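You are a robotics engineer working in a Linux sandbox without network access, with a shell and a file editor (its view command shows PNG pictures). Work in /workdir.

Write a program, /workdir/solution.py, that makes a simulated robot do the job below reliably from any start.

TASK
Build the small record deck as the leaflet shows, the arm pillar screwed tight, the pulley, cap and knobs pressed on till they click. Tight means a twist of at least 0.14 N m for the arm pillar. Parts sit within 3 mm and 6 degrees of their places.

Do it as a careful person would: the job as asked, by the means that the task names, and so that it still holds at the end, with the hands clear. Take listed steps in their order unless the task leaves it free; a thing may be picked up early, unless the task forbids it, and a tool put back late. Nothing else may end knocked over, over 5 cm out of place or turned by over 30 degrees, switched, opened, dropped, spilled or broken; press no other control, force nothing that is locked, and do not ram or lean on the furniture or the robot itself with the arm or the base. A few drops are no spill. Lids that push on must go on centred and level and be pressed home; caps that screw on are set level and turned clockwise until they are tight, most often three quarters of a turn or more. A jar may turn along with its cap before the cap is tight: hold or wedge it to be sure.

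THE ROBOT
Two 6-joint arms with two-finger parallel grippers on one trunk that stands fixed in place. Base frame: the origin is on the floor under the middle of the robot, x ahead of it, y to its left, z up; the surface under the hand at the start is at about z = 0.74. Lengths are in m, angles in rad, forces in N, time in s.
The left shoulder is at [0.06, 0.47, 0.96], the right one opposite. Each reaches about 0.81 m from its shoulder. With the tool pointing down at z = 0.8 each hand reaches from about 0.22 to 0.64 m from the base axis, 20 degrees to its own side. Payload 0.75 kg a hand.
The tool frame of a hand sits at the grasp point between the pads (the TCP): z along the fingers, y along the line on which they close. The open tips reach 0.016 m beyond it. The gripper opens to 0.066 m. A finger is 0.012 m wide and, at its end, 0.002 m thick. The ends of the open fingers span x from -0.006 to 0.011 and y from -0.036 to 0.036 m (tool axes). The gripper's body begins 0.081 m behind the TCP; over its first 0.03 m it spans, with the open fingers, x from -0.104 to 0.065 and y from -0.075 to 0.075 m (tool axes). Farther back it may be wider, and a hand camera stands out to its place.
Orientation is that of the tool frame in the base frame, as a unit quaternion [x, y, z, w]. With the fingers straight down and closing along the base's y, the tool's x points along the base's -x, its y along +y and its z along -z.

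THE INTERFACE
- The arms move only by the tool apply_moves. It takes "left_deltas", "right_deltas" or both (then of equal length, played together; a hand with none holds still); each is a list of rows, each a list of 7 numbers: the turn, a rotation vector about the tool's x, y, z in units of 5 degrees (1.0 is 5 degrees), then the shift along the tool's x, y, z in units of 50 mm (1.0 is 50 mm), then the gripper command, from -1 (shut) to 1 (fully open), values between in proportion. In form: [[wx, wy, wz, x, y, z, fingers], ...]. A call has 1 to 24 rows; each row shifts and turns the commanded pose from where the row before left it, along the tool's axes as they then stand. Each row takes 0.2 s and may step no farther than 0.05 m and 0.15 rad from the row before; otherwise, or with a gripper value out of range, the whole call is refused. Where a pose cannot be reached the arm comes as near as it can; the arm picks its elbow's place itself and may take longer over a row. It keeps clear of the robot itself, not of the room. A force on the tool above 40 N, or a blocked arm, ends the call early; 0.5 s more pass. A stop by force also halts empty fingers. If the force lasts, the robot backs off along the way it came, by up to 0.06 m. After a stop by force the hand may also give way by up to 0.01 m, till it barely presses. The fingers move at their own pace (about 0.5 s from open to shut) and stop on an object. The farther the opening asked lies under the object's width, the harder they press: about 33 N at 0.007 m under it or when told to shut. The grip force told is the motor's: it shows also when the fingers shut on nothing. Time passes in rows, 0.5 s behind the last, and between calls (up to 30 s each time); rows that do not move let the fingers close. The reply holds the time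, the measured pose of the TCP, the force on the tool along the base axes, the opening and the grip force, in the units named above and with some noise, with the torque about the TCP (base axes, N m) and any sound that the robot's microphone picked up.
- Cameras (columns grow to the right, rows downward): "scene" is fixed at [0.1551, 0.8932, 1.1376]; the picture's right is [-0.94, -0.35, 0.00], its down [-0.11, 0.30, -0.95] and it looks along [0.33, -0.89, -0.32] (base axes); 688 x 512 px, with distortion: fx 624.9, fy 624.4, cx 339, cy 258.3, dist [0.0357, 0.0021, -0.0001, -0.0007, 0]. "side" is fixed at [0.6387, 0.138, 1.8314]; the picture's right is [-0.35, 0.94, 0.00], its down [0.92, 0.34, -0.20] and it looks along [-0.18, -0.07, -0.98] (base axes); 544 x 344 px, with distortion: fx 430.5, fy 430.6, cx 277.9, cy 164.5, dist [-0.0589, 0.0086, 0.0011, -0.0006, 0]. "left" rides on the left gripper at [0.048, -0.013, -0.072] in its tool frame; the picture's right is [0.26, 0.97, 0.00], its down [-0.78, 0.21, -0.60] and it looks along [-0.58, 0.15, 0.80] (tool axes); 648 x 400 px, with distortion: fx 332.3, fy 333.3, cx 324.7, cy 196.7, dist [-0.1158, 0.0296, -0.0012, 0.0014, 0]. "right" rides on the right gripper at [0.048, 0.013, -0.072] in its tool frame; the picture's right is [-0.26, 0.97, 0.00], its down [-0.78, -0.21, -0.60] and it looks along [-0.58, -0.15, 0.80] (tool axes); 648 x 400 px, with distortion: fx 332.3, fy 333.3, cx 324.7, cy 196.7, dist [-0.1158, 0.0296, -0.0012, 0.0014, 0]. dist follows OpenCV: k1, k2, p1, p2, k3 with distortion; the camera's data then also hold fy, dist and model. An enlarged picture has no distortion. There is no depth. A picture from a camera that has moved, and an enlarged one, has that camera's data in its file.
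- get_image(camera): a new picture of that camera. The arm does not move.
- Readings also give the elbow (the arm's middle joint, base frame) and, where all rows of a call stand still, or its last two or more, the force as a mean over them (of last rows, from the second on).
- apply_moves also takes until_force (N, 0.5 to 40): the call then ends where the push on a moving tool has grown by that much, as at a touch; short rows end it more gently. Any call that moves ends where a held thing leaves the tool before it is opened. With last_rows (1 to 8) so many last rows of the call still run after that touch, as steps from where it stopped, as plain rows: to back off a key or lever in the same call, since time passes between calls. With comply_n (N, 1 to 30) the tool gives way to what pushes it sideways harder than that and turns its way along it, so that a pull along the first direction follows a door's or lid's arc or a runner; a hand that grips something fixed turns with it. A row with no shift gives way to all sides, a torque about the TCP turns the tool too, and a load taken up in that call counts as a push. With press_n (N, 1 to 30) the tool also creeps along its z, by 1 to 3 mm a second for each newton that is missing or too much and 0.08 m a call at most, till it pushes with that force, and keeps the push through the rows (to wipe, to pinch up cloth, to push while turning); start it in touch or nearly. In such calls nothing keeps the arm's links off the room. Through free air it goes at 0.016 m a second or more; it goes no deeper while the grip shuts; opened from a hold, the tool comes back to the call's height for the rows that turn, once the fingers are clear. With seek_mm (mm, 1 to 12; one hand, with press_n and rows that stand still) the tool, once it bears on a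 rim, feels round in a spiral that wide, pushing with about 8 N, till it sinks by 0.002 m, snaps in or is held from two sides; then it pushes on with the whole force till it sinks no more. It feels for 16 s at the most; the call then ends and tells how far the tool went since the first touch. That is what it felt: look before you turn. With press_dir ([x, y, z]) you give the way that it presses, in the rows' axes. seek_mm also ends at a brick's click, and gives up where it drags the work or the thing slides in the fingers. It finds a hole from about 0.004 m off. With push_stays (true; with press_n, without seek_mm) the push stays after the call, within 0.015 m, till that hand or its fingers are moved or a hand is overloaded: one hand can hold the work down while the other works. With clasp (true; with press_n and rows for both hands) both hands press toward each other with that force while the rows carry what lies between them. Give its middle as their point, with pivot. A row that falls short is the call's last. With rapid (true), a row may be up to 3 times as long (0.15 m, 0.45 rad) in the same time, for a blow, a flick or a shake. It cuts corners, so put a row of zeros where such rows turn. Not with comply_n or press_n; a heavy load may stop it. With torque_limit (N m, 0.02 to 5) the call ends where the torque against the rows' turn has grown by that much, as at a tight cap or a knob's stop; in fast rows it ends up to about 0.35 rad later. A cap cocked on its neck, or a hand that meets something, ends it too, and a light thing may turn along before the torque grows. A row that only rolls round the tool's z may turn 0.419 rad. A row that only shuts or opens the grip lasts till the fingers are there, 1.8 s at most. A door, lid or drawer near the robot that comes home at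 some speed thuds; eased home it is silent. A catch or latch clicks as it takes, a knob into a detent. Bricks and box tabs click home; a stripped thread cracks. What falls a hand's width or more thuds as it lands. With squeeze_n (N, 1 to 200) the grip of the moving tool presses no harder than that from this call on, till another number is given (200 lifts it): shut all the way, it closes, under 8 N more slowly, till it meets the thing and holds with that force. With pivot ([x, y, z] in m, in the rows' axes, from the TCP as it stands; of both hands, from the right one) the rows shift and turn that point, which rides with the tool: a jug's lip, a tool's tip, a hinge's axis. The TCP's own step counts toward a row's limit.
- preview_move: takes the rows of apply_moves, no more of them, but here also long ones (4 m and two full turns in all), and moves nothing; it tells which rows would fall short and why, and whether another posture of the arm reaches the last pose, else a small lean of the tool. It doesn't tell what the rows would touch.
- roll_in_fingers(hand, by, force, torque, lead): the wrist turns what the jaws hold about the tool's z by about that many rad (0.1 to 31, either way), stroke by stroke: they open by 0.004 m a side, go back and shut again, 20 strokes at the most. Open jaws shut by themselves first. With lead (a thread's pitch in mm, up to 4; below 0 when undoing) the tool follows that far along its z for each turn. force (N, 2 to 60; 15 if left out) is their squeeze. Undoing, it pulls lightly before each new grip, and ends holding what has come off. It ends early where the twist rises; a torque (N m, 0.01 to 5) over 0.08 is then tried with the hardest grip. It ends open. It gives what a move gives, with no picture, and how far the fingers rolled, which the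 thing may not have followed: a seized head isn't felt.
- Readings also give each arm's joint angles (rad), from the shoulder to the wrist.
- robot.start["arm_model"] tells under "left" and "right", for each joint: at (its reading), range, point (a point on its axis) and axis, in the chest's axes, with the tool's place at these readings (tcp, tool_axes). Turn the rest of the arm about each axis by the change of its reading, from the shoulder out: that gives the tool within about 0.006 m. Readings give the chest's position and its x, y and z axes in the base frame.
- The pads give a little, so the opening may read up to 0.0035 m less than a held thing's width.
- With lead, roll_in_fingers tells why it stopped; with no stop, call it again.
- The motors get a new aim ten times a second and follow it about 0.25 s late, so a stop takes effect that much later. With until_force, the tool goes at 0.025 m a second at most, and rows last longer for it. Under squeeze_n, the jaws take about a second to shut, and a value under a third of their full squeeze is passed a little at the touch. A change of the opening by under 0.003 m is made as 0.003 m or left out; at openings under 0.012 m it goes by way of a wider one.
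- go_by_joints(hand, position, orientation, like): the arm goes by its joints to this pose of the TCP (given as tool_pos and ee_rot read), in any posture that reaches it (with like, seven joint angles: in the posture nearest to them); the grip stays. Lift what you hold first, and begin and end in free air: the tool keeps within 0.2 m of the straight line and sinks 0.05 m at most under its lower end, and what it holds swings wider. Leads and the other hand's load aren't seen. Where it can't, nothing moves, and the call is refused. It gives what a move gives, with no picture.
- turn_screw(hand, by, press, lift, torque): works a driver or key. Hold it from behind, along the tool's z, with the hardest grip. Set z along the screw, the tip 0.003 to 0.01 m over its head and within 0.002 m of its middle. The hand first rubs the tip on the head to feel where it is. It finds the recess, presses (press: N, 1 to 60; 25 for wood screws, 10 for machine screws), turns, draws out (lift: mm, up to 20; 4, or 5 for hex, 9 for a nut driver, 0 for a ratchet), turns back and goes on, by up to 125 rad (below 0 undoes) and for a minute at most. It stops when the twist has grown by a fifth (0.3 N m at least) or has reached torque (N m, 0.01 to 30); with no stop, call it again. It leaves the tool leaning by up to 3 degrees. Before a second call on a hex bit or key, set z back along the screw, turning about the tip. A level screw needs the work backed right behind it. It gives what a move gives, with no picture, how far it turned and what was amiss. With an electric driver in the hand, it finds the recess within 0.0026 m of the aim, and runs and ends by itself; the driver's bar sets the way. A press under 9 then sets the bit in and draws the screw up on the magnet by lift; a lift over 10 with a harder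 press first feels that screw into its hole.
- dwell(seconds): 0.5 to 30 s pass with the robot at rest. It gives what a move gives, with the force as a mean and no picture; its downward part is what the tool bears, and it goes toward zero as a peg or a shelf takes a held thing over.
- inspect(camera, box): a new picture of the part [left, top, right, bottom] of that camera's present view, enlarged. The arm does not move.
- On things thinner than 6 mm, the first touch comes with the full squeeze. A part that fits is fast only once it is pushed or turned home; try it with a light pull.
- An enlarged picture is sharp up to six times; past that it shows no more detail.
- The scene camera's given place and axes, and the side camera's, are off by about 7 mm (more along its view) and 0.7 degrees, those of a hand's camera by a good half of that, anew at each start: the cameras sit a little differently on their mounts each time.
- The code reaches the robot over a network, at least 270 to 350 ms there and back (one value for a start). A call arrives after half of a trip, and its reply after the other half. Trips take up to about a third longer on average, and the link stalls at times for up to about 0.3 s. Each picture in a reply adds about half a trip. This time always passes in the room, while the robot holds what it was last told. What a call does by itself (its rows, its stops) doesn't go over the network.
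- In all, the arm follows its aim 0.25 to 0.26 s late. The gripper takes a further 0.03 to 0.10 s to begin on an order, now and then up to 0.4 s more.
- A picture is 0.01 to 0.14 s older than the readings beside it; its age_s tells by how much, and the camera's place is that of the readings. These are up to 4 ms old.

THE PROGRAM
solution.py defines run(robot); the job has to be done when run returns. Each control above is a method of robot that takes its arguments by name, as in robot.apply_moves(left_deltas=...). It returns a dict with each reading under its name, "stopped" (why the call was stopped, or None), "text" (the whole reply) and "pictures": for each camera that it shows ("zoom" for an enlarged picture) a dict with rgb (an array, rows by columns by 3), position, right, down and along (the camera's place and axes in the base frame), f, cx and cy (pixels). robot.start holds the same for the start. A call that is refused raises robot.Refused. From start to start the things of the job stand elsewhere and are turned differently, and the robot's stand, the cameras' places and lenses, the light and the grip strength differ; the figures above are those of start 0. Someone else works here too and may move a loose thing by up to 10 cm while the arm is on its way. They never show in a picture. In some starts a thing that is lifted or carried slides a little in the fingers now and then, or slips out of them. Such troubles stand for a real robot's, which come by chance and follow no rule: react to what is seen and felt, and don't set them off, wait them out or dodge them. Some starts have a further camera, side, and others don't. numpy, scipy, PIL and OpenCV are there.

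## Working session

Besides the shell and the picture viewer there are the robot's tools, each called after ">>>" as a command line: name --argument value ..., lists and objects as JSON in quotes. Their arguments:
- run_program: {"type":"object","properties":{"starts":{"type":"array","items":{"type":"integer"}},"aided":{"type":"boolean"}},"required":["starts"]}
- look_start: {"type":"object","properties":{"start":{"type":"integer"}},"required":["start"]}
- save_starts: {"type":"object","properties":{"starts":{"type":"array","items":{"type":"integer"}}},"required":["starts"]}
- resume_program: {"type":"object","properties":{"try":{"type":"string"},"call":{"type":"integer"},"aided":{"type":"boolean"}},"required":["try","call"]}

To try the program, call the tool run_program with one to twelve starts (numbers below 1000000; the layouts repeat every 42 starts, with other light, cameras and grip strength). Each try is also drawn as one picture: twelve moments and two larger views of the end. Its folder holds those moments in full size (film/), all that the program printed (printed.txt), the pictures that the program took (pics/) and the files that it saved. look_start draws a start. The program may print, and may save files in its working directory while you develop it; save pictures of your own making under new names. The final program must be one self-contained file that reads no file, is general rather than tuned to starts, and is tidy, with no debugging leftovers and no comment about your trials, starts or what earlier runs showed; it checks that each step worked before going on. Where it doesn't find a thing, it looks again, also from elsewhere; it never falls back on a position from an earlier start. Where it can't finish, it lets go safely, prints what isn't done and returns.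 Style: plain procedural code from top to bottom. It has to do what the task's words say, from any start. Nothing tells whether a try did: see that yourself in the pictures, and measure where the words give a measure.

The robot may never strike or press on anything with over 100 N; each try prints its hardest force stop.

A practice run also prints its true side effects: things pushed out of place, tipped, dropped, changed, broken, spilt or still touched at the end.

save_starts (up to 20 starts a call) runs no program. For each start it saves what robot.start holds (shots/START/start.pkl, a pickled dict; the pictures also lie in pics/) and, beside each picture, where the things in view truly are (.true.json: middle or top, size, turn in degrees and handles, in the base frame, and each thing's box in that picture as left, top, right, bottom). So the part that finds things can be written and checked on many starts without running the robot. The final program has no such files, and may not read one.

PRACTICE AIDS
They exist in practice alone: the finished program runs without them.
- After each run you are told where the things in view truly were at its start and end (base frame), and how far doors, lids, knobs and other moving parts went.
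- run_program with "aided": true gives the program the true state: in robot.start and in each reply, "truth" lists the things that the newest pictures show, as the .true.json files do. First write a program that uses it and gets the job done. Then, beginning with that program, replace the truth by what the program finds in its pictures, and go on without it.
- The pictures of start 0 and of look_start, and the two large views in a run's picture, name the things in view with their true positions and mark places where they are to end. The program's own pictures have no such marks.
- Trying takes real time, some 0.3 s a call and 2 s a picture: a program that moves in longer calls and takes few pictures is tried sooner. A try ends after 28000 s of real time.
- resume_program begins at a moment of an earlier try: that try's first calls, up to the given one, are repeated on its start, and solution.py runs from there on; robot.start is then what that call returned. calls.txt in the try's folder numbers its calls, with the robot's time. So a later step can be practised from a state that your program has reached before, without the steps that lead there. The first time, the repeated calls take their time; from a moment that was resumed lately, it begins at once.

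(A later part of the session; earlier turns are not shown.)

```bash
cd /workdir && ls -la . src exp runs && wc -l src/*.py
```

```text
.:
total 112
drwxr-xr-x  9 agent agent  4096 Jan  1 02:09 .
drwxr-xr-x 22 root  root   4096 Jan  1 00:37 ..
-rw-r--r--  1 agent agent  2790 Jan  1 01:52 bundle.py
-rw-r--r--  1 agent agent  1751 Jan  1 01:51 dev.py
drwxr-xr-x  2 agent agent  4096 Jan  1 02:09 exp
-rwxr-xr-x  1 agent agent   376 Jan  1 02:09 mk
-rw-r--r--  1 agent agent   810 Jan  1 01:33 mont.py
drwxr-xr-x  2 agent agent  4096 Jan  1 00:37 pics
-rwxr-xr-x  1 agent agent   115 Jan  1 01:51 py
drwxr-xr-x 10 agent agent  4096 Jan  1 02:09 runs
drwxr-xr-x 22 agent agent  4096 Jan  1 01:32 shots
-rw-r--r--  1 agent agent 49813 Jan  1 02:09 solution.py
drwxr-xr-x  2 agent agent  4096 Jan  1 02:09 src
drwxr-xr-x  3 agent agent  4096 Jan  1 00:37 start0
drwxr-xr-x  2 agent agent  4096 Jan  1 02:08 tmp

exp:
total 72
drwxr-xr-x 2 agent agent 4096 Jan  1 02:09 .
drwxr-xr-x 9 agent agent 4096 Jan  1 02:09 ..
-rw-r--r-- 1 agent agent 2357 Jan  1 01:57 b1.py
-rw-r--r-- 1 agent agent 3235 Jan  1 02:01 b2.py
-rw-r--r-- 1 agent agent 1257 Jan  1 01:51 f1.py
-rw-r--r-- 1 agent agent 2260 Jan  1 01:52 f2.py
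-rw-r--r-- 1 agent agent 2398 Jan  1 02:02 f3.py
-rw-r--r-- 1 agent agent 1520 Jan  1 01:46 fric.py
-rw-r--r-- 1 agent agent 1900 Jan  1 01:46 fric2.py
-rw-r--r-- 1 agent agent  423 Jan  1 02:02 g1.py
-rw-r--r-- 1 agent agent 1188 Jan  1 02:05 g2.py
-rw-r--r-- 1 agent agent 1268 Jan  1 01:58 k1.py
-rw-r--r-- 1 agent agent 2495 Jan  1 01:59 k2.py
-rw-r--r-- 1 agent agent  906 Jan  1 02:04 o1.py
-rw-r--r-- 1 agent agent  482 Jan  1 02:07 p1.py
-rw-r--r-- 1 agent agent  945 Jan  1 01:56 reach.py
-rw-r--r-- 1 agent agent 1663 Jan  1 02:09 run_survey.py
-rw-r--r-- 1 agent agent  731 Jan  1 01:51 v1.py

runs:
total 40
drwxr-xr-x 10 agent agent 4096 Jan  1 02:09 .
drwxr-xr-x  9 agent agent 4096 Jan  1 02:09 ..
drwxr-xr-x  4 agent agent 4096 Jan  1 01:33 002_start0
drwxr-xr-x  4 agent agent 4096 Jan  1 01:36 003_start4
drwxr-xr-x  4 agent agent 4096 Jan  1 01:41 004_start4
drwxr-xr-x  4 agent agent 4096 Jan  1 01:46 005_start5
drwxr-xr-x  4 agent agent 4096 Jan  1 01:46 005_start9
drwxr-xr-x  4 agent agent 4096 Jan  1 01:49 006_start8
drwxr-xr-x  4 agent agent 4096 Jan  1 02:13 007_start0
drwxr-xr-x  4 agent agent 4096 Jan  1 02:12 007_start1

src:
total 80
drwxr-xr-x 2 agent agent  4096 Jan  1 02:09 .
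drwxr-xr-x 9 agent agent  4096 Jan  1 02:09 ..
-rw-r--r-- 1 agent agent  1866 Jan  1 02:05 a_geometry.py
-rw-r--r-- 1 agent agent  8694 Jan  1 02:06 b_shapes.py
-rw-r--r-- 1 agent agent 11294 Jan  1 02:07 c_vision.py
-rw-r--r-- 1 agent agent  4816 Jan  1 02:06 d_arms.py
-rw-r--r-- 1 agent agent  3817 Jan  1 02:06 e_room.py
-rw-r--r-- 1 agent agent  6016 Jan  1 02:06 f_motion.py
-rw-r--r-- 1 agent agent  9772 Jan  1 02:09 g_looking.py
-rw-r--r-- 1 agent agent  1936 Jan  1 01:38 kin0.py
-rw-r--r-- 1 agent agent  1830 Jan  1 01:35 x0.py
-rw-r--r-- 1 agent agent  1875 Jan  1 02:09 y_dev.py
   84 src/a_geometry.py
  152 src/b_shapes.py
  228 src/c_vision.py
   97 src/d_arms.py
   79 src/e_room.py
  147 src/f_motion.py
  189 src/g_looking.py
   35 src/kin0.py
   39 src/x0.py
   33 src/y_dev.py
 1083 total
```

```bash
cd /workdir && cat src/a_geometry.py src/b_shapes.py src/c_vision.py
```

```text
"""Builds the small record deck with two arms.

Every part is found and measured by fitting its edges to the hand cameras' pictures.
Poses are 4 x 4 matrices; lengths are in metres unless a name says mm.
"""
from types import SimpleNamespace

import cv2
import numpy as np
from scipy.spatial import ConvexHull
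from scipy.spatial.transform import Rotation

# ---------------------------------------------------------------- geometry

MM = 0.001
DEG = np.pi / 180
EX, EY, EZ = np.eye(3)


def unit(v):
    v = np.asarray(v, float)
    return v / np.maximum(np.linalg.norm(v, axis=-1, keepdims=True), 1e-12)


def norm(v):
    return float(np.linalg.norm(v))


def wrap(angle):
    return (angle + np.pi) % (2 * np.pi) - np.pi


def rot(vector):
    return cv2.Rodrigues(np.array(vector, float))[0]


def rotvec(R):
    return Rotation.from_matrix(R).as_rotvec()


def angle_between(a, b):
    return float(np.arccos(np.clip(unit(a) @ unit(b), -1, 1)))


def swing(a, b):
    """The smallest rotation that takes direction a to direction b."""
    axis = np.cross(a, b)
    if norm(axis) < 1e-9:
        axis = np.cross(a, (0.6, 0.48, 0.64))
    return rot(unit(axis) * angle_between(a, b))


def frame(p=(0, 0, 0), R=None):
    T = np.eye(4)
    T[:3, 3] = p
    if R is not None:
        T[:3, :3] = R
    return T


def inv(T):
    return frame(-T[:3, :3].T @ T[:3, 3], T[:3, :3].T)


def carry(T, points):
    return np.asarray(points) @ T[:3, :3].T + T[:3, 3]


def shifted(T, shift):
    return frame(T[:3, 3] + shift, T[:3, :3])


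def nudged(T, twist):
    return frame(T[:3, 3] + twist[:3], rot(twist[3:]) @ T[:3, :3])


def twist_between(A, B):
    """The shift and turn, in the outer frame's axes, that take pose A to pose B."""
    return np.r_[B[:3, 3] - A[:3, 3], rotvec(B[:3, :3] @ A[:3, :3].T)]


def heading(v):
    return float(np.arctan2(v[1], v[0]))


# ---------------------------------------------------------------- shapes
# A shape holds convex solids (for hiding and for clearance) and points on its edges. An edge point is a row of:
# place, step to the next point, the normals of the two faces that meet there, and the edge's number.
# The measures of the pieces are in millimetres.

def line(a, b, normal_a, normal_b, tag=0):
    n = max(2, int(norm(b - a) / (0.5 * MM)))
    rest = np.r_[(b - a) / n, normal_a, normal_b, tag]
    return np.c_[a + np.outer((np.arange(n) + 0.5) / n, b - a), np.tile(rest, (n, 1))]


def circle(centre, axis, radius, face_a, face_b):
    """A round edge; each face's normal is given as (outward, along the axis)."""
    n = max(16, int(2 * np.pi * radius / (0.5 * MM)))
    a = np.arange(n) * 2 * np.pi / n
    out = np.c_[np.cos(a), np.sin(a), 0 * a] @ swing(EZ, axis).T
    normals = [unit(f[0] * out + f[1] * axis) for f in (face_a, face_b)]
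    return np.c_[centre + radius * out, np.cross(axis, out) * 2 * np.pi * radius / n, *normals, 0 * a]


def piece(edges=(), solids=(), barrels=()):
    return SimpleNamespace(edges=list(edges), solids=list(solids), barrels=list(barrels))


def convex(normals, offsets, corners, colour, radius=0, axis=None):
    centre = (corners.min(0) + corners.max(0)) / 2
    return SimpleNamespace(normals=np.array(normals), offsets=np.array(offsets), corners=corners, centre=centre,
                           bound=np.linalg.norm(corners - centre, axis=1).max(), radius=radius, axis=axis,
                           colour=colour)


def cylinder(radius, low, high, colour, bevel=(0, 0), at=(0, 0, 0), axis=EZ):
    r, low, high, at = radius * MM, low * MM, high * MM, np.array(at) * MM
    edges = []
    for end, cut, way in ((low, bevel[0] * MM, -1), (high, bevel[1] * MM, 1)):
        if cut:
            edges.append(circle(at + axis * (end - way * cut), axis, r, (1, 0), (1, way)))
        edges.append(circle(at + axis * end, axis, r - cut, (1, way if cut else 0), (0, way)))
    a = np.arange(16) * np.pi / 8
    rim = r * np.c_[np.cos(a), np.sin(a), 0 * a] @ swing(EZ, axis).T
    solid = convex([axis, -axis], [at @ axis + high, -at @ axis - low],
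                   np.r_[at + rim + axis * low, at + rim + axis * high], colour, r, axis)
    barrel = (at + axis * (low + bevel[0] * MM), axis, high - low - sum(bevel) * MM, r)
    return piece(edges, [solid], [barrel] if barrel[2] > 1.5 * MM else [])


def block(low, high, colour):
    low, high = np.array(low) * MM, np.array(high) * MM
    edges = []
    for i in range(3):
        j, k = (i + 1) % 3, (i + 2) % 3
        for side_j, side_k in ((-1, -1), (-1, 1), (1, -1), (1, 1)):
            a = low.copy()
            a[j], a[k] = (high if side_j > 0 else low)[j], (high if side_k > 0 else low)[k]
            edges.append(line(a, a + np.eye(3)[i] * (high - low)[i], side_j * np.eye(3)[j], side_k * np.eye(3)[k]))
    corners = np.array([[x, y, z] for x in (low[0], high[0]) for y in (low[1], high[1]) for z in (low[2], high[2])])
    return piece(edges, [convex(np.r_[np.eye(3), -np.eye(3)], np.r_[high, -low], corners, colour)])


def hull(corners, colour="black"):
    corners = np.array(corners, float) * MM
    faces = np.unique(ConvexHull(corners).equations.round(7), axis=0)
    return piece(solids=[convex(faces[:, :3], -faces[:, 3], corners, colour)])


def ring(radius, height, way=1, at=(0, 0, 0), axis=EZ):
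    """A round mark or the rim of a hole on a face that looks along the axis (way 1) or against it (-1)."""
    return piece([circle((np.array(at) + axis * height) * MM, axis, radius * MM, (0, way), (0, way))])


def outline(corners, normal):
    """A straight-sided mark or the rim of a hole on a face."""
    corners = np.array(corners) * MM
    return piece([line(a, b, normal, normal) for a, b in zip(corners, np.roll(corners, -1, 0))])


def shape_of(*pieces):
    edges = [e for p in pieces for e in p.edges]
    edges = [np.c_[e[:, :12], np.full(len(e), i)] for i, e in enumerate(edges)]
    barrels = [b + (len(edges) + i,) for i, b in enumerate(b for p in pieces for b in p.barrels)]
    solids = [s for p in pieces for s in p.solids]
    return SimpleNamespace(edges=np.vstack(edges) if edges else np.zeros((0, 13)), barrels=barrels, solids=solids,
                           corners=np.vstack([s.corners for s in solids] or [np.zeros(3)]))


# The plinth's frame: the middle of its top, x to the right and y to the back as seen from the knobs' side.
BEARING, IDLER_POST, MOTOR_SHAFT = (-25, 8, 0), (-66, 48.2, 0), (-75.5, 21.8, 0)
STUD, SOCKET, KNOB_SHAFTS = (105, 55, 0), (105, -20, 0), ((-117, -75, 0), (56, -80, 0))
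PLINTH_TOP = 36 * MM

SHAPES = {
    "plinth": shape_of(
        block((-139.5, -99.5, -28.7), (139.5, 99.5, 0), "wood"),
        ring(10.9, 0.3, at=BEARING), ring(5.1, 0.3, at=BEARING),
        cylinder(7, 0, 3, "metal", at=IDLER_POST), cylinder(3, 3, 16, "metal", (0, 1), IDLER_POST),
        ring(9, 1, at=MOTOR_SHAFT), cylinder(2, 1, 11, "metal", (0, 0.8), MOTOR_SHAFT),
        cylinder(4, 0, 14, "metal", (0, 1), STUD),
        outline(np.array(SOCKET) + [(-5.3, -3.7, 0), (5.3, -3.7, 0), (5.3, 3.7, 0), (-5.3, 3.7, 0)], EZ),
        *[cylinder(6, 0, 2, "metal", at=at) for at in KNOB_SHAFTS],
        *[cylinder(3, 2, 12, "metal", (0, 1), at) for at in KNOB_SHAFTS]),
    "idler": shape_of(cylinder(20, 0, 12, "red"),
                      ring(14.6, 12), ring(4.3, 12), ring(14.6, 0, -1), ring(4.3, 0, -1)),
    "pulley": shape_of(cylinder(7, 0, 15, "brass", (0, 1)), ring(3.3, 0, -1)),
    "spindle": shape_of(cylinder(5, 0, 24, "metal", (1, 0)), cylinder(14, 24, 42, "metal"),
                        cylinder(3.5, 42, 70, "metal", (0, 1))),
    "platter": shape_of(cylinder(85, 0, 20, "metal"), cylinder(83, 20, 22, "cork"), cylinder(18.5, 22, 34, "metal"),
                        ring(3.7, 34)),
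    "rest": shape_of(block((-4.5, -3, 0), (4.5, 3, 10), "cream"), block((-9, -6, 10), (9, 6, 40), "cream"),
                     block((-9, -6, 40), (-5, 6, 50), "cream"), block((5, -6, 40), (9, 6, 50), "cream")),
    "pillar": shape_of(cylinder(13, 0, 24, "black"), cylinder(4, 24, 49, "metal", (0, 1.2)), ring(5, 0, -1)),
    "arm": shape_of(cylinder(11, 0, 16, "metal"), ring(4.2, 16),
                    cylinder(3.6, -101, -10, "metal", at=(0, 0, 8), axis=EY),
                    block((-2.5, -114, 5.5), (2.5, -101, 10.5), "metal"),
                    cylinder(5.5, 10, 16.5, "metal", at=(0, 0, 8), axis=EY),
                    cylinder(3.5, 16.5, 40, "metal", (0, 1), (0, 0, 8), EY)),
    "cap": shape_of(cylinder(9.5, 0, 14, "orange", (0, 1.5)), ring(5, 0, -1)),
    "headshell": shape_of(block((-8, -15, 7), (8, 15, 21), "black"), block((-6, -13, 0), (6, 9, 7), "red"),
                          outline([(-3, 15, 11), (3, 15, 11), (3, 15, 17), (-3, 15, 17)], EY)),
    "counterweight": shape_of(cylinder(12, -9, 9, "metal"), ring(5.3, 9), ring(5.3, -9, -1)),
    "weight": shape_of(cylinder(20, 0, 16, "brass", (0, 2)), ring(5, 0, -1)),
    "knob": shape_of(cylinder(11, 0, 16, "cream", (0, 1.5)), ring(4, 0, -1)),
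}

# The board's frame: the middle of its top, with the plinth's axes as both are laid out.
BOARD_THICKNESS = 10 * MM
BOARD = shape_of(block((-390, -160, -10), (390, 160, 0), "green"))

# The gripper, in the tool frame. A finger's sections are (z, x from, x to, y from, y to), y from its pad outward.
FINGER_TIP = np.array([3.7, 0, 16]) * MM
FINGER_SECTIONS = ((16, -1.5, 9, 0.3, 1.5), (-20, -13.6, 19.7, 3.4, 16.5), (-42, -22, 28, 5, 23), (-81, -16, 20, 6, 26))
GRIPPER_BODY = shape_of(
    block((-24, -75, -108), (26, 75, -81), "black"), block((-26, -26, -230), (26, 26, -108), "black"),
    hull([(x, y, z) for x, z in ((24, -81), (42, -72), (57, -65), (69, -82), (52, -97), (24, -97)) for y in (-28, 28)]),
    hull([(x, y, z) for x, z in ((-24, -108), (-97, -98), (-110, -118), (-70, -150), (-24, -145)) for y in (-26, 26)]))


def fingers(gap):
    pieces = []
    for side in (-1, 1):
        sections = [[(x, side * (gap / MM / 2 + y), s[0]) for x in s[1:3] for y in s[3:5]] for s in FINGER_SECTIONS]
        pieces += [hull(a + b) for a, b in zip(sections, sections[1:])]
    return shape_of(*pieces)


def finger_edges(gap):
    """The edges of the open fingers that the hand's own camera sees."""
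    heel, fork = (-1.51, 0.3, 15.9), (2.54, 1.9, -2.41)
    ends = [(heel, (8.96, 0.3, 15.9)), (heel, (-13.56, 3.43, -20)), (fork, (-3.41, 3.43, -20)),
            (fork, (6.07, 3.43, -20)), ((8.96, 0.54, 15.9), (16.29, 15.74, -20))]
    return shape_of(piece([line(*[(np.array(p) * MM + EY * gap / 2) * (1, side, 1) for p in pair], EX, EX)
                           for side in (-1, 1) for pair in ends]))

# ---------------------------------------------------------------- pictures and edge fitting

def make_view(picture, pose=None):
    """A picture with its lens and its camera's pose (x right, y down, z along the view)."""
    if pose is None:
        pose = given_camera(picture)
    return SimpleNamespace(
        pose=pose, f=picture["f"], fy=picture.get("fy", picture["f"]), cx=picture["cx"], cy=picture["cy"],
        dist=np.array(picture.get("dist", np.zeros(5)), float), rgb=picture["rgb"], blockers=[],
        levels=[picture["rgb"].astype(np.float32)], cache={})


def given_camera(picture):
    u, _, vt = np.linalg.svd(np.c_[picture["right"], picture["down"], picture["along"]])
    return frame(picture["position"], u @ vt)


def project(view, points):
    """Pixels and depths of points."""
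    local = (np.atleast_2d(points) - view.pose[:3, 3]) @ view.pose[:3, :3]
    depth = np.maximum(local[:, 2], 1e-4)
    x, y = local[:, 0] / depth, local[:, 1] / depth
    k1, k2, p1, p2, _ = view.dist
    r2 = x * x + y * y
    bend = 1 + k1 * np.minimum(r2, 2.5) + k2 * np.minimum(r2, 2.5) ** 2
    u = view.f * (x * bend + 2 * p1 * x * y + p2 * (r2 + 2 * x * x)) + view.cx
    v = view.fy * (y * bend + p1 * (r2 + 2 * y * y) + 2 * p2 * x * y) + view.cy
    return np.c_[u, v], depth


def rays(view, pixels):
    lens = np.array([[view.f, 0, view.cx], [0, view.fy, view.cy], [0, 0, 1]])
    flat = cv2.undistortPoints(np.array(pixels, float).reshape(-1, 1, 2), lens, view.dist).reshape(-1, 2)
    return unit(np.c_[flat, np.ones(len(flat))] @ view.pose[:3, :3].T)


def on_level(view, pixels, height):
    """Where the pixels' rays meet a level plane."""
    ray, eye = rays(view, pixels), view.pose[:3, 3]
    return eye + ray * ((height - eye[2]) / np.minimum(ray[:, 2], -1e-3))[:, None]


def in_picture(view, pixels, margin=2):
    rows, columns = view.rgb.shape[:2]
    return (pixels >= margin).all(1) & (pixels[:, 0] < columns - 1 - margin) & (pixels[:, 1] < rows - 1 - margin)


def level(view, n):
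    while len(view.levels) <= n:
        view.levels.append(cv2.pyrDown(view.levels[-1]))
    return view.levels[n]


def sample(image, pixels):
    flat = np.ascontiguousarray(pixels.reshape(len(pixels), -1, 2), np.float32)
    values = cv2.remap(image, flat, None, cv2.INTER_LINEAR, borderMode=cv2.BORDER_REPLICATE)
    return values.reshape(pixels.shape[:-1] + image.shape[2:])


def hidden(solids, points, eye, slack=0.15 * MM):
    """Which points the solids hide from the eye; all in the solids' own frame."""
    way = eye - points
    blocked = np.zeros(len(points), bool)
    for solid in solids:
        offset = solid.centre - points
        along = np.clip((offset * way).sum(1) / (way * way).sum(1), 0, 1)
        near = np.flatnonzero((((offset - along[:, None] * way) ** 2).sum(1) < solid.bound ** 2) & ~blocked)
        if not len(near):
            continue
        p, d = points[near], way[near]
        gap, rate = solid.offsets - slack - p @ solid.normals.T, d @ solid.normals.T
        t = gap / np.where(np.abs(rate) < 1e-12, 1e-12, rate)
        enter = np.where(rate <= -1e-12, t, 0).max(1).clip(0)
        leave = np.where(rate > -1e-12, t, 1).min(1).clip(None, 1)
        if solid.radius:
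            p, d = p - solid.centre, d - np.outer(d @ solid.axis, solid.axis)
            p = p - np.outer(p @ solid.axis, solid.axis)
            a, b = (d * d).sum(1) + 1e-15, (p * d).sum(1)
            root = np.sqrt(np.maximum(b * b - a * ((p * p).sum(1) - (solid.radius - slack) ** 2), 0))
            enter, leave = np.maximum(enter, (-b - root) / a), np.minimum(leave, (-b + root) / a)
        blocked[near] = enter < leave
    return blocked


def unblocked(view, points):
    free = np.ones(len(points), bool)
    for shape, T in view.blockers:
        back = inv(T)
        free &= ~hidden(shape.solids, carry(back, points), carry(back, view.pose[:3, 3]))
    return free


def visible_edges(shape, T, view, spacing):
    """Points about `spacing` pixels apart on the edges that the view shows, with their normals in the picture."""
    eye = carry(inv(T), view.pose[:3, 3])
    edges = shape.edges
    sight = unit(eye - edges[:, 0:3])
    edges = [edges[np.maximum((sight * edges[:, 6:9]).sum(1), (sight * edges[:, 9:12]).sum(1)) > 0.03]]
    for start, axis, length, radius, tag in shape.barrels:
        across = eye - start - axis * ((eye - start) @ axis)
        if norm(across) > 1.3 * radius:
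            cosine, toward = radius / norm(across), unit(across)
            for side in (-1, 1):
                out = cosine * toward + side * np.sqrt(1 - cosine ** 2) * np.cross(axis, toward)
                edges.append(line(start + radius * out, start + radius * out + length * axis, out, out, tag))
    edges = np.vstack(edges)
    points = carry(T, edges[:, :3])
    pixels, depth = project(view, points)
    step = project(view, points + edges[:, 3:6] @ T[:3, :3].T)[0] - pixels
    length = np.linalg.norm(step, axis=1) * (in_picture(view, pixels) & (depth > 0.02))
    keep = np.flatnonzero(np.diff(np.floor(np.cumsum(np.minimum(length / spacing, 1))), prepend=0) > 0)
    keep = keep[~hidden(shape.solids, edges[keep, :3], eye)]
    keep = keep[unblocked(view, points[keep])]
    return edges[keep], pixels[keep], unit(step[keep])[:, ::-1] * (1, -1), depth[keep]


def edge_candidates(view, pixels, normals, reach):
    """Offsets (pixels) and strengths (0 to 1) of the colour steps along each normal."""
    n = int(np.clip(np.ceil(np.log2(reach / 14)), 0, 4))
    scale = 2 ** n
    half = int(np.ceil(reach / scale / 0.7)) + 2
    offsets = np.arange(-half, half + 1) * 0.7
    lines = pixels[:, None] / scale + normals[:, None] * offsets[None, :, None]
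    along = normals[:, None, ::-1] * (1, -1)
    profile = sum(sample(level(view, n), lines + k * along) for k in (-1.3, 0, 1.3)) / 3
    slope = profile[:, 2:] - profile[:, :-2]
    contrast = np.linalg.norm(slope, axis=2)
    relative = contrast / np.sqrt(profile[:, 1:-1].mean(2) + 25)
    before, here, after = contrast[:, :-2], contrast[:, 1:-1], contrast[:, 2:]
    peak = (here > before) & (here >= after)
    fraction = 0.5 * (before - after) / np.where(peak, before - 2 * here + after, -1)
    strength = relative[:, 1:-1] ** 2
    strength = strength / (strength + 1.0 + 0.05 * strength.max(1, keepdims=True))
    return (offsets[2:-2] + 0.7 * fraction * peak) * scale, strength * peak


def edge_terms(shape, T, view, reach, spacing):
    """Edge candidates of one view, in metres at the object, and how a twist of T moves the model's edges."""
    edges, pixels, normals, depth = visible_edges(shape, T, view, spacing)
    if len(edges) < 3:
        return None
    size = depth / view.f
    offsets, strengths = edge_candidates(view, pixels, normals, max(reach / np.median(size), 2.5))
    points = carry(T, edges[:, :3])
    slopes = np.stack([((project(view, points + 1e-5 * e)[0] - pixels) * normals).sum(1) for e in np.eye(3)], 1)
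    slopes *= size[:, None] / 1e-5
    return SimpleNamespace(offsets=offsets * size[:, None], strengths=strengths, size=size, edges=edges,
                           pixels=pixels, jacobian=np.c_[slopes, np.cross(points - T[:3, 3], slopes)])


def best_matches(term, predicted, width):
    """For each edge point: its likeliest offset, and how good that match is."""
    width = np.maximum(width, 0.8 * term.size)[:, None]
    merit = term.strengths * np.exp(-0.5 * ((term.offsets - predicted[:, None]) / width) ** 2)
    rows, best = np.arange(len(merit)), merit.argmax(1)
    return term.offsets[rows, best], merit[rows, best], width[:, 0]


def stiffness(shift, turn):
    """A prior's information matrix from its spreads along and about the frame's axes."""
    return np.diag(np.r_[np.ones(3) * shift, np.ones(3) * turn] ** -2.0)


def fit_pose(shape, T, views, prior, widths, anchor=None, spacing=4):
    """Moves T so that the shape's edges meet those in the views, in rounds of narrowing widths."""
    anchor = T if anchor is None else anchor
    result = SimpleNamespace(pose=T, score=0.0, count=0, information=prior, terms=[])
    for width in widths:
        terms = [t for t in (edge_terms(shape, T, v, 2.5 * width, spacing) for v in views) if t]
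        if not terms:
            return result
        twist, pull = np.zeros(6), twist_between(T, anchor)
        for narrow in (1, 0.8, 0.6):
            information, gradient, merits = prior.copy(), prior @ pull, []
            for term in terms:
                offsets, merit, used = best_matches(term, term.jacobian @ twist, width * narrow)
                weighted = term.jacobian * (merit / (4 * used ** 2 + (used / MM * used) ** 2 * 8))[:, None]
                information += weighted.T @ term.jacobian
                gradient += weighted.T @ offsets
                merits.append(merit)
            twist = np.linalg.solve(information, gradient)
        T = nudged(T, twist)
        merits = np.concatenate(merits)
        result = SimpleNamespace(pose=T, score=float(merits.mean()), count=len(merits),
                                 information=information, terms=terms)
    return result


def edge_maps(view, n):
    """Edge strength of a pyramid level across eight directions, spread by about a pixel."""
    if ("edges", n) not in view.cache:
        image = cv2.GaussianBlur(level(view, n), (0, 0), 0.6)
        gx, gy = (cv2.Sobel(image, -1, dx, 1 - dx, scale=0.175) for dx in (1, 0))
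        light = image.mean(2) + 25
        xx, xy, yy = ((a * b).sum(2) / light for a, b in ((gx, gx), (gx, gy), (gy, gy)))
        maps = []
        for a in np.arange(8) * np.pi / 8:
            across = np.cos(a) ** 2 * xx + np.sin(2 * a) * xy + np.sin(a) ** 2 * yy
            maps.append(np.pad(across * (across / (xx + yy + 1e-6)) ** 3 / (xx + yy + 2.0), 1))
        view.cache["edges", n] = np.array(maps, np.float32)
    return view.cache["edges", n]


def shift_search(shape, T, view, reach, grain, count=1):
    """The best poses among those that T takes as the camera pans; reach and grain are metres at the object."""
    eye = view.pose[:3, 3]
    edges, pixels, normals, depth = visible_edges(shape, T, view, 2)
    if len(edges) < 8:
        return []
    size = np.median(depth) / view.f
    n = int(np.clip(np.round(np.log2(grain / size)), 0, 4))
    pick = np.linspace(0, len(edges) - 1, min(len(edges), 260)).astype(int)
    half = int(np.ceil(reach / size / 2 ** n))
    maps = edge_maps(view, n)
    bins = np.round(np.arctan2(normals[pick, 1], normals[pick, 0]) / (np.pi / 8)).astype(int) % 8
    spots, steps = np.round(pixels[pick] / 2 ** n).astype(int) + 1, np.arange(-half, half + 1)
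    rows = np.clip(spots[:, 1, None] + steps, 0, maps.shape[1] - 1)
    columns = np.clip(spots[:, 0, None] + steps, 0, maps.shape[2] - 1)
    scores = maps[bins[:, None, None], rows[:, :, None], columns[:, None, :]].mean(0)
    peaks = np.argwhere(scores >= cv2.dilate(scores, np.ones((3, 3))))
    peaks = peaks[np.argsort(-scores[peaks[:, 0], peaks[:, 1]])[:count]]
    middle, found = pixels.mean(0), []
    for row, column in peaks:
        pan = swing(*rays(view, [middle, middle + (np.array([column, row]) - half) * 2 ** n]))
        found.append((float(scores[row, column]), frame(eye + pan @ (T[:3, 3] - eye), pan @ T[:3, :3])))
    return found
```

```bash
cd /workdir && cat src/d_arms.py src/e_room.py src/f_motion.py
```

```text
# ---------------------------------------------------------------- the arms' geometry and its errors
# Joint vectors are (waist, shoulder, elbow, forearm roll, wrist pitch, wrist roll), signed as the right arm reads them.

SHOULDERS = {"left": np.array([0.06, 0.47, 0.96]), "right": np.array([0.06, -0.47, 0.96])}
JOINT_SIGNS = {"left": np.array([-1, 1, 1, -1, 1, -1]), "right": np.ones(6)}
UPPER_ARM, FOREARM, HAND = np.array([0.05955, 0, 0.3]), 0.3, 0.1998
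TOOL_AXES = np.array([[0, 0, 1], [0, 1, 0], [-1, 0, 0]])
# Usable ranges: they leave out the stretched elbow and the straight wrist.
JOINT_LOW, JOINT_HIGH = np.array([-1.7, -1.2, 0.45, -2.4, 0.3, -2.9]), np.array([1.7, 1.17, 2.85, 2.4, 1.95, 2.9])

# The calibration holds, for each arm, six joint offsets, five joints' give under gravity and a twist of the tool;
# then the plinth's x, y, z and heading. These are the spreads before anything is seen.
ARM_SPREADS = np.r_[0.03, 0.015, 0.015, 0.06, 0.06, 0.08, [0.006] * 5, [1.5 * MM] * 3, [0.3 * DEG] * 3]
PLINTH_SPREADS = np.array([0.03, 0.03, 0.003, 0.2])
PLINTH_STATE = slice(2 * len(ARM_SPREADS), None)
TABLE_HEIGHT = 0.74

S = SimpleNamespace()  # All that is known of the robot and the job.


class Setback(Exception):
    """Something did not go as intended; the step is tried again."""


def chain(arm, q):
    """The tool's pose, and the joints' axes and points, at these joint angles."""
    waist = rot(EZ * q[0])
    upper = waist @ rot(EY * q[1])
    fore = upper @ rot(EY * (q[2] - np.pi / 2))
    wrist = fore @ rot(EX * q[3]) @ rot(EY * q[4])
    elbow_at = arm.shoulder + upper @ UPPER_ARM
    wrist_at = elbow_at + fore[:, 0] * FOREARM
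    tool = frame(wrist_at + wrist[:, 0] * HAND, wrist @ rot(EX * q[5]) @ TOOL_AXES)
    axes = np.array([EZ, waist[:, 1], waist[:, 1], fore[:, 0], wrist[:, 1], wrist[:, 0]])
    return tool, axes, np.array([arm.shoulder] * 2 + [elbow_at] + [wrist_at] * 3)


def joints_for(arm, T):
    """The joint angles for one tool pose or a stack of them; a pose too far away gives a stretched elbow."""
    wrist = T[..., :3, 3] - T[..., :3, 2] * HAND - arm.shoulder
    waist, out = np.arctan2(wrist[..., 1], wrist[..., 0]), np.hypot(wrist[..., 0], wrist[..., 1])
    span, upper = np.hypot(out, wrist[..., 2]), norm(UPPER_ARM)
    rise = np.arctan2(wrist[..., 2], out) + np.arccos(
        np.clip((upper ** 2 + span ** 2 - FOREARM ** 2) / (2 * upper * span), -1, 1))
    slope = np.arctan2(wrist[..., 2] - upper * np.sin(rise), out - upper * np.cos(rise))
    shoulder = np.arctan2(UPPER_ARM[2], UPPER_ARM[0]) - rise
    along = np.stack([np.cos(waist) * np.cos(slope), np.sin(waist) * np.cos(slope), np.sin(slope)], -1)
    across = np.stack([-np.sin(waist), np.cos(waist), 0 * waist], -1)
    M = np.stack([along, across, np.cross(along, across)], -2) @ T[..., :3, :3] @ TOOL_AXES.T
    return np.stack([waist, shoulder, np.pi / 2 - slope - shoulder, np.arctan2(M[..., 1, 0], -M[..., 2, 0]),
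                     np.arccos(np.clip(M[..., 0, 0], -1, 1)), np.arctan2(M[..., 0, 1], M[..., 0, 2])], -1)


def joints_at(arm, T, near):
    """Sharpens coarsely read joint angles with a pose that was read beside them."""
    tool, axes, points = chain(arm, near)
    weights = np.r_[[1 / (0.05 * MM)] * 3, [1 / 0.001] * 3]
    slopes = np.c_[np.cross(axes, tool[:3, 3] - points), axes].T * weights[:, None]
    return near + np.linalg.solve(slopes.T @ slopes + np.eye(6) / 0.001 ** 2,
                                  slopes.T @ (twist_between(tool, T) * weights))


def joint_errors(arm, q, calibration):
    tool, axes, points = chain(arm, q)
    weight_at = carry(tool, (-0.015, 0, -0.11))
    levers = (np.cross(weight_at - points, -EZ) * axes).sum(1)[1:] / (0.4, 0.3, 0.06, 0.06, 0.015)
    own = calibration[arm.state]
    return own[:6] + np.r_[0, own[6:11] * levers]


def tool_error(arm, calibration):
    return nudged(np.eye(4), calibration[arm.state][11:])


def true_tool(arm, q=None, calibration=None):
    """Where the tool really is when the joints read q."""
    q = arm.q if q is None else q
    calibration = S.calibration if calibration is None else calibration
    return chain(arm, q + joint_errors(arm, q, calibration))[0] @ tool_error(arm, calibration)


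def reading_for(arm, T):
    """What the joints must read for the tool really to be at T."""
    q = joints_for(arm, T @ inv(tool_error(arm, S.calibration)))
    return q - joint_errors(arm, q - S.calibration[arm.state][:6], S.calibration)


def within_reach(arm, T, margin=0.0):
    q = joints_for(arm, T) - S.calibration[arm.state][:6]
    return ((q > JOINT_LOW + margin) & (q < JOINT_HIGH - margin)).all(-1)


def plinth_pose(calibration=None):
    x, y, z, turn = (S.calibration if calibration is None else calibration)[PLINTH_STATE]
    return frame((x, y, z), rot(EZ * turn))


# ---------------------------------------------------------------- free space
# The room is a map of heights on a millimetre grid, in a tight and a roomy version.

MAP_CORNER, MAP_SIZE = np.array([-0.1, -0.9]), (1100, 1800)


def cells(points):
    return np.round((points[..., :2] - MAP_CORNER) / MM).astype(np.int32)


def raise_ground(ground, corners):
    spots = cv2.convexHull(np.ascontiguousarray(cells(corners)[:, ::-1]))[:, 0]
    low, high = np.clip(spots.min(0), 0, None), np.clip(spots.max(0) + 1, 0, None)
    patch = ground[low[1]:high[1], low[0]:high[0]]
    if patch.size:
        np.maximum(patch, cv2.fillConvexPoly(np.zeros_like(patch), spots - low, float(corners[:, 2].max())), out=patch)


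def bodies(without=()):
    """The shapes and poses of all that is known to stand on the table."""
    fixed = [] if S.board is None else [(BOARD, S.board), (SHAPES["plinth"], plinth_pose())]
    return fixed + [(part.shape, pose_of(part)) for part in S.parts
                    if part.pose is not None and not any(part is other for other in without)]


def pose_of(part):
    """A mounted part's pose is kept in the plinth's frame."""
    return plinth_pose() @ part.pose if part.mounted else part.pose


def ground_map(things):
    """Heights of the table, the robot's stand, the leaflet behind the board and the given things."""
    ground = np.full(MAP_SIZE, TABLE_HEIGHT, np.float32)
    raise_ground(ground, np.array([(x, y, 0.85) for x in (-0.1, 0.185) for y in (-0.9, 0.9)]))
    for shoulder in SHOULDERS.values():
        raise_ground(ground, shoulder + np.array([(x, y, 0.04) for x in (-0.1, 0.1) for y in (-0.1, 0.1)]))
    if S.board is None:
        raise_ground(ground, np.array([(x, y, 0.85) for x in (0.2, 0.8) for y in (-0.7, 0.7)]))
    board = frame((0.44, 0, TABLE_HEIGHT + BOARD_THICKNESS), rot(EZ * -np.pi / 2)) if S.board is None else S.board
    for back in np.arange(0, 0.16, 0.008):
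        raise_ground(ground, carry(board, [(x, y, 1.8 * back) for x in (-0.3, 0.3) for y in (0.195 + back, 0.6)]))
    for shape, T in things:
        for solid in shape.solids:
            raise_ground(ground, carry(T, solid.corners))
    discs = [cv2.getStructuringElement(cv2.MORPH_ELLIPSE, (n, n)) for n in (5, 17)]
    return np.array([cv2.dilate(ground, discs[0]), cv2.dilate(ground, discs[1]) + 4 * MM])


def skin(shape, spacing):
    """Points on the surfaces of a shape's solids, about `spacing` apart."""
    points = []
    for solid in shape.solids:
        for a, b, c in solid.corners[ConvexHull(solid.corners).simplices]:
            n = int(max(norm(a - b), norm(b - c), norm(c - a)) / spacing * 1.5) + 1
            i, j = np.triu_indices(n + 1)
            points.append(a + np.outer(j / n, b - a) + np.outer(i / n, c - b))
    points = np.vstack(points)
    points = points[np.argsort(-np.linalg.norm(points - points.mean(0), axis=1))]
    return points[np.unique(np.round(points / spacing), axis=0, return_index=True)[1]]


BODY_SKIN = skin(GRIPPER_BODY, 14 * MM)
FINGER_SKIN = np.r_[[p for p in skin(fingers(0), 3.5 * MM) if p[2] > -12 * MM],
                    [p for p in skin(fingers(0), 9 * MM) if p[2] <= -12 * MM]]


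def hand_points(gap):
    """Points on the gripper, and for each the map that it is held against: the tight one near the finger tips."""
    points = np.r_[FINGER_SKIN + np.outer(np.sign(FINGER_SKIN[:, 1]), EY * gap / 2), BODY_SKIN]
    return points, (points[:, 2] < -25 * MM).astype(int)


def clearance(ground, T, points, maps):
    """The least height of the points over the ground, for one pose or a stack of them."""
    placed = points @ np.swapaxes(T[..., :3, :3], -1, -2) + T[..., None, :3, 3]
    spots = np.clip(cells(placed), 0, np.array(MAP_SIZE) - 1)
    return (placed[..., 2] - ground[maps, spots[..., 0], spots[..., 1]]).min(-1)


# ---------------------------------------------------------------- moving
# Friction keeps each joint anywhere in a band round its command. An arm's `lag` is how far each joint reads
# above its command while it turns upward; turning downward it reads a band's width higher.

FRICTION_BAND = np.array([5, 34, 15, 5, 8, 5]) * 0.001
USUAL_LAG = np.array([-2.5, 3, -3, -2.5, -4, -2.5]) * 0.001
FULL_GAP = 0.066
PARKED = np.array([0, -0.45, 1.75, 0, 1.5, 0])


def take_reading(reading):
    S.reading = reading
    for arm in S.arms:
        arm.q = joints_at(arm, read_tool(arm), np.delete(reading[arm.name + "_joint angles"], 2) * JOINT_SIGNS[arm.name])
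        arm.gap = reading[arm.name + "_finger_gap"]
    return reading


def read_tool(arm):
    return frame(S.reading[arm.name + "_tool_pos"], Rotation.from_quat(S.reading[arm.name + "_ee_rot"]).as_matrix())


def forget_command(arm):
    arm.lag = USUAL_LAG.copy()
    arm.aim = arm.q - arm.lag - FRICTION_BAND / 2


def send_rows(arm, rows, **options):
    rows = [[float(value) for value in row] + [float(2 * arm.opening / FULL_GAP - 1)] for row in rows]
    return take_reading(S.robot.apply_moves(**{arm.name + "_deltas": rows}, **options))


def interrupted():
    return bool(S.reading["stopped"]) or "out of reach" in S.reading["text"]


def command(arm, aims, **options):
    """Commands these joint angles, a row each; false if the call was cut short."""
    rows = []
    for aim in aims:
        step = inv(chain(arm, arm.aim)[0]) @ chain(arm, aim)[0]
        parts = int(max(norm(step[:3, 3]) / 0.045, norm(rotvec(step[:3, :3])) / 0.14)) + 1
        poses = [chain(arm, q)[0] for q in np.linspace(arm.aim, aim, parts + 1)]
        steps = [inv(a) @ b for a, b in zip(poses, poses[1:])]
        rows += [np.r_[rotvec(s[:3, :3]) / (5 * DEG), s[:3, 3] / 0.05] for s in steps]
        arm.aim = aim
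    for first in range(0, len(rows), 24):
        send_rows(arm, rows[first:first + 24], **options)
        if interrupted():
            forget_command(arm)
            return False
    return True


def follow(arm, path, free=True, **options):
    """Leads the joints through these readings, taking up the friction band wherever one turns back."""
    start = arm.q
    lag, aims, last = np.clip(start - arm.aim, arm.lag, arm.lag + FRICTION_BAND), [], start
    way = np.zeros(6)
    for q in path:
        moving = np.abs(q - last) > 0.0004
        way, last = np.where(moving, np.sign(q - last), way), np.where(moving, q, last)
        aims.append(q - np.where(way > 0, arm.lag, np.where(way < 0, arm.lag + FRICTION_BAND, lag)))
    if not command(arm, aims, **options):
        return False
    if free:
        moved = (np.abs(path - start).max(0) > 0.001) & (np.abs(arm.q - start) > 0.0007)
        edge = arm.q - arm.aim - FRICTION_BAND * (way < 0)
        arm.lag = np.where(moved, edge, np.clip(arm.lag, arm.q - arm.aim - FRICTION_BAND, arm.q - arm.aim))
    return True


def paced(arm, path, stride):
    """The path cut into rows of about this length, with shorter ones at both ends."""
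    poses = [chain(arm, q)[0] for q in path]
    steps = [twist_between(a, b) for a, b in zip(poses, poses[1:])]
    run = np.r_[0, np.cumsum([max(norm(s[:3]), 0.25 * norm(s[3:])) + 1e-9 for s in steps])]
    count = int(run[-1] / stride) + 1
    strides = np.r_[0.4, np.ones(count), 0.4, 0.12, 0.04] if run[-1] > 2 * MM else np.ones(1)
    marks = np.cumsum(strides) / strides.sum() * run[-1]
    return np.array([np.interp(marks, run, joint) for joint in np.transpose(path)]).T


def straight_path(arm, T):
    here = true_tool(arm)
    step = twist_between(here, T)
    return [arm.q] + [reading_for(arm, nudged(here, step * share)) for share in np.linspace(0, 1, 9)[1:]]


def glide(arm, T, stride=0.012, free=True, **options):
    """Takes the tool to T on a straight line; false if the call was cut short."""
    path = np.array(straight_path(arm, T))
    if ((path[-1] < JOINT_LOW - 0.12) | (path[-1] > JOINT_HIGH + 0.06)).any() or np.abs(np.diff(path, axis=0)).max() > 0.5:
        raise Setback("a pose is out of the arm's reach")
    return follow(arm, paced(arm, path, stride), free, **options)


def settle(arm, T, tolerance=0.4 * MM, stride=0.012):
    """Glides to T and corrects what friction leaves over."""
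    for _ in range(5):
        if not glide(arm, T, stride):
            raise Setback("the arm was stopped")
        miss = twist_between(true_tool(arm), T)
        if norm(miss[:3]) < tolerance and norm(miss[3:]) < tolerance / 0.05:
            return


def set_fingers(arm, opening):
    arm.opening = float(np.clip(opening, 0, FULL_GAP))
    send_rows(arm, np.zeros((2, 6)))


def travel(arm, goal):
    """Swings the joints to these readings, in an arch high enough to clear everything."""
    points = hand_points(max(arm.gap, arm.opening))[0]
    if arm.held:
        points = np.r_[points, carry(arm.grasp, skin(arm.held.shape, 8 * MM))]
    ground = ground_map(bodies())
    share = np.linspace(0, 1, 61)[:, None]
    arch = np.minimum(1, 7 * np.minimum(share, 1 - share)) * np.array([0, -1, 0, 0, 0, 0])
    across = np.clip(1.2 * share - 0.1, 0, 1)
    best = None
    for height in np.arange(0, 0.65, 0.05):
        path = arm.q + (across if height else share) * (goal - arm.q) + height * arch
        free = clearance(ground, np.array([true_tool(arm, q) for q in path]), points, 1)
        lack = (np.minimum(0.015, min(free[0], free[-1]) - 0.004) - free).max()
        if best is None or lack < best[0]:
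            best = (lack, path)
        if lack <= 0:
            break
    if not follow(arm, paced(arm, best[1], 0.022 if arm.held else 0.032)):
        raise Setback("the arm was stopped on its way")


def park(arm):
    if np.abs(arm.q - PARKED).max() > 0.1:
        travel(arm, PARKED)


def go(arm, T):
    """Takes the tool to T through free space, with the other arm out of the way."""
    for other in S.arms:
        if other is not arm:
            park(other)
    travel(arm, reading_for(arm, T))
```

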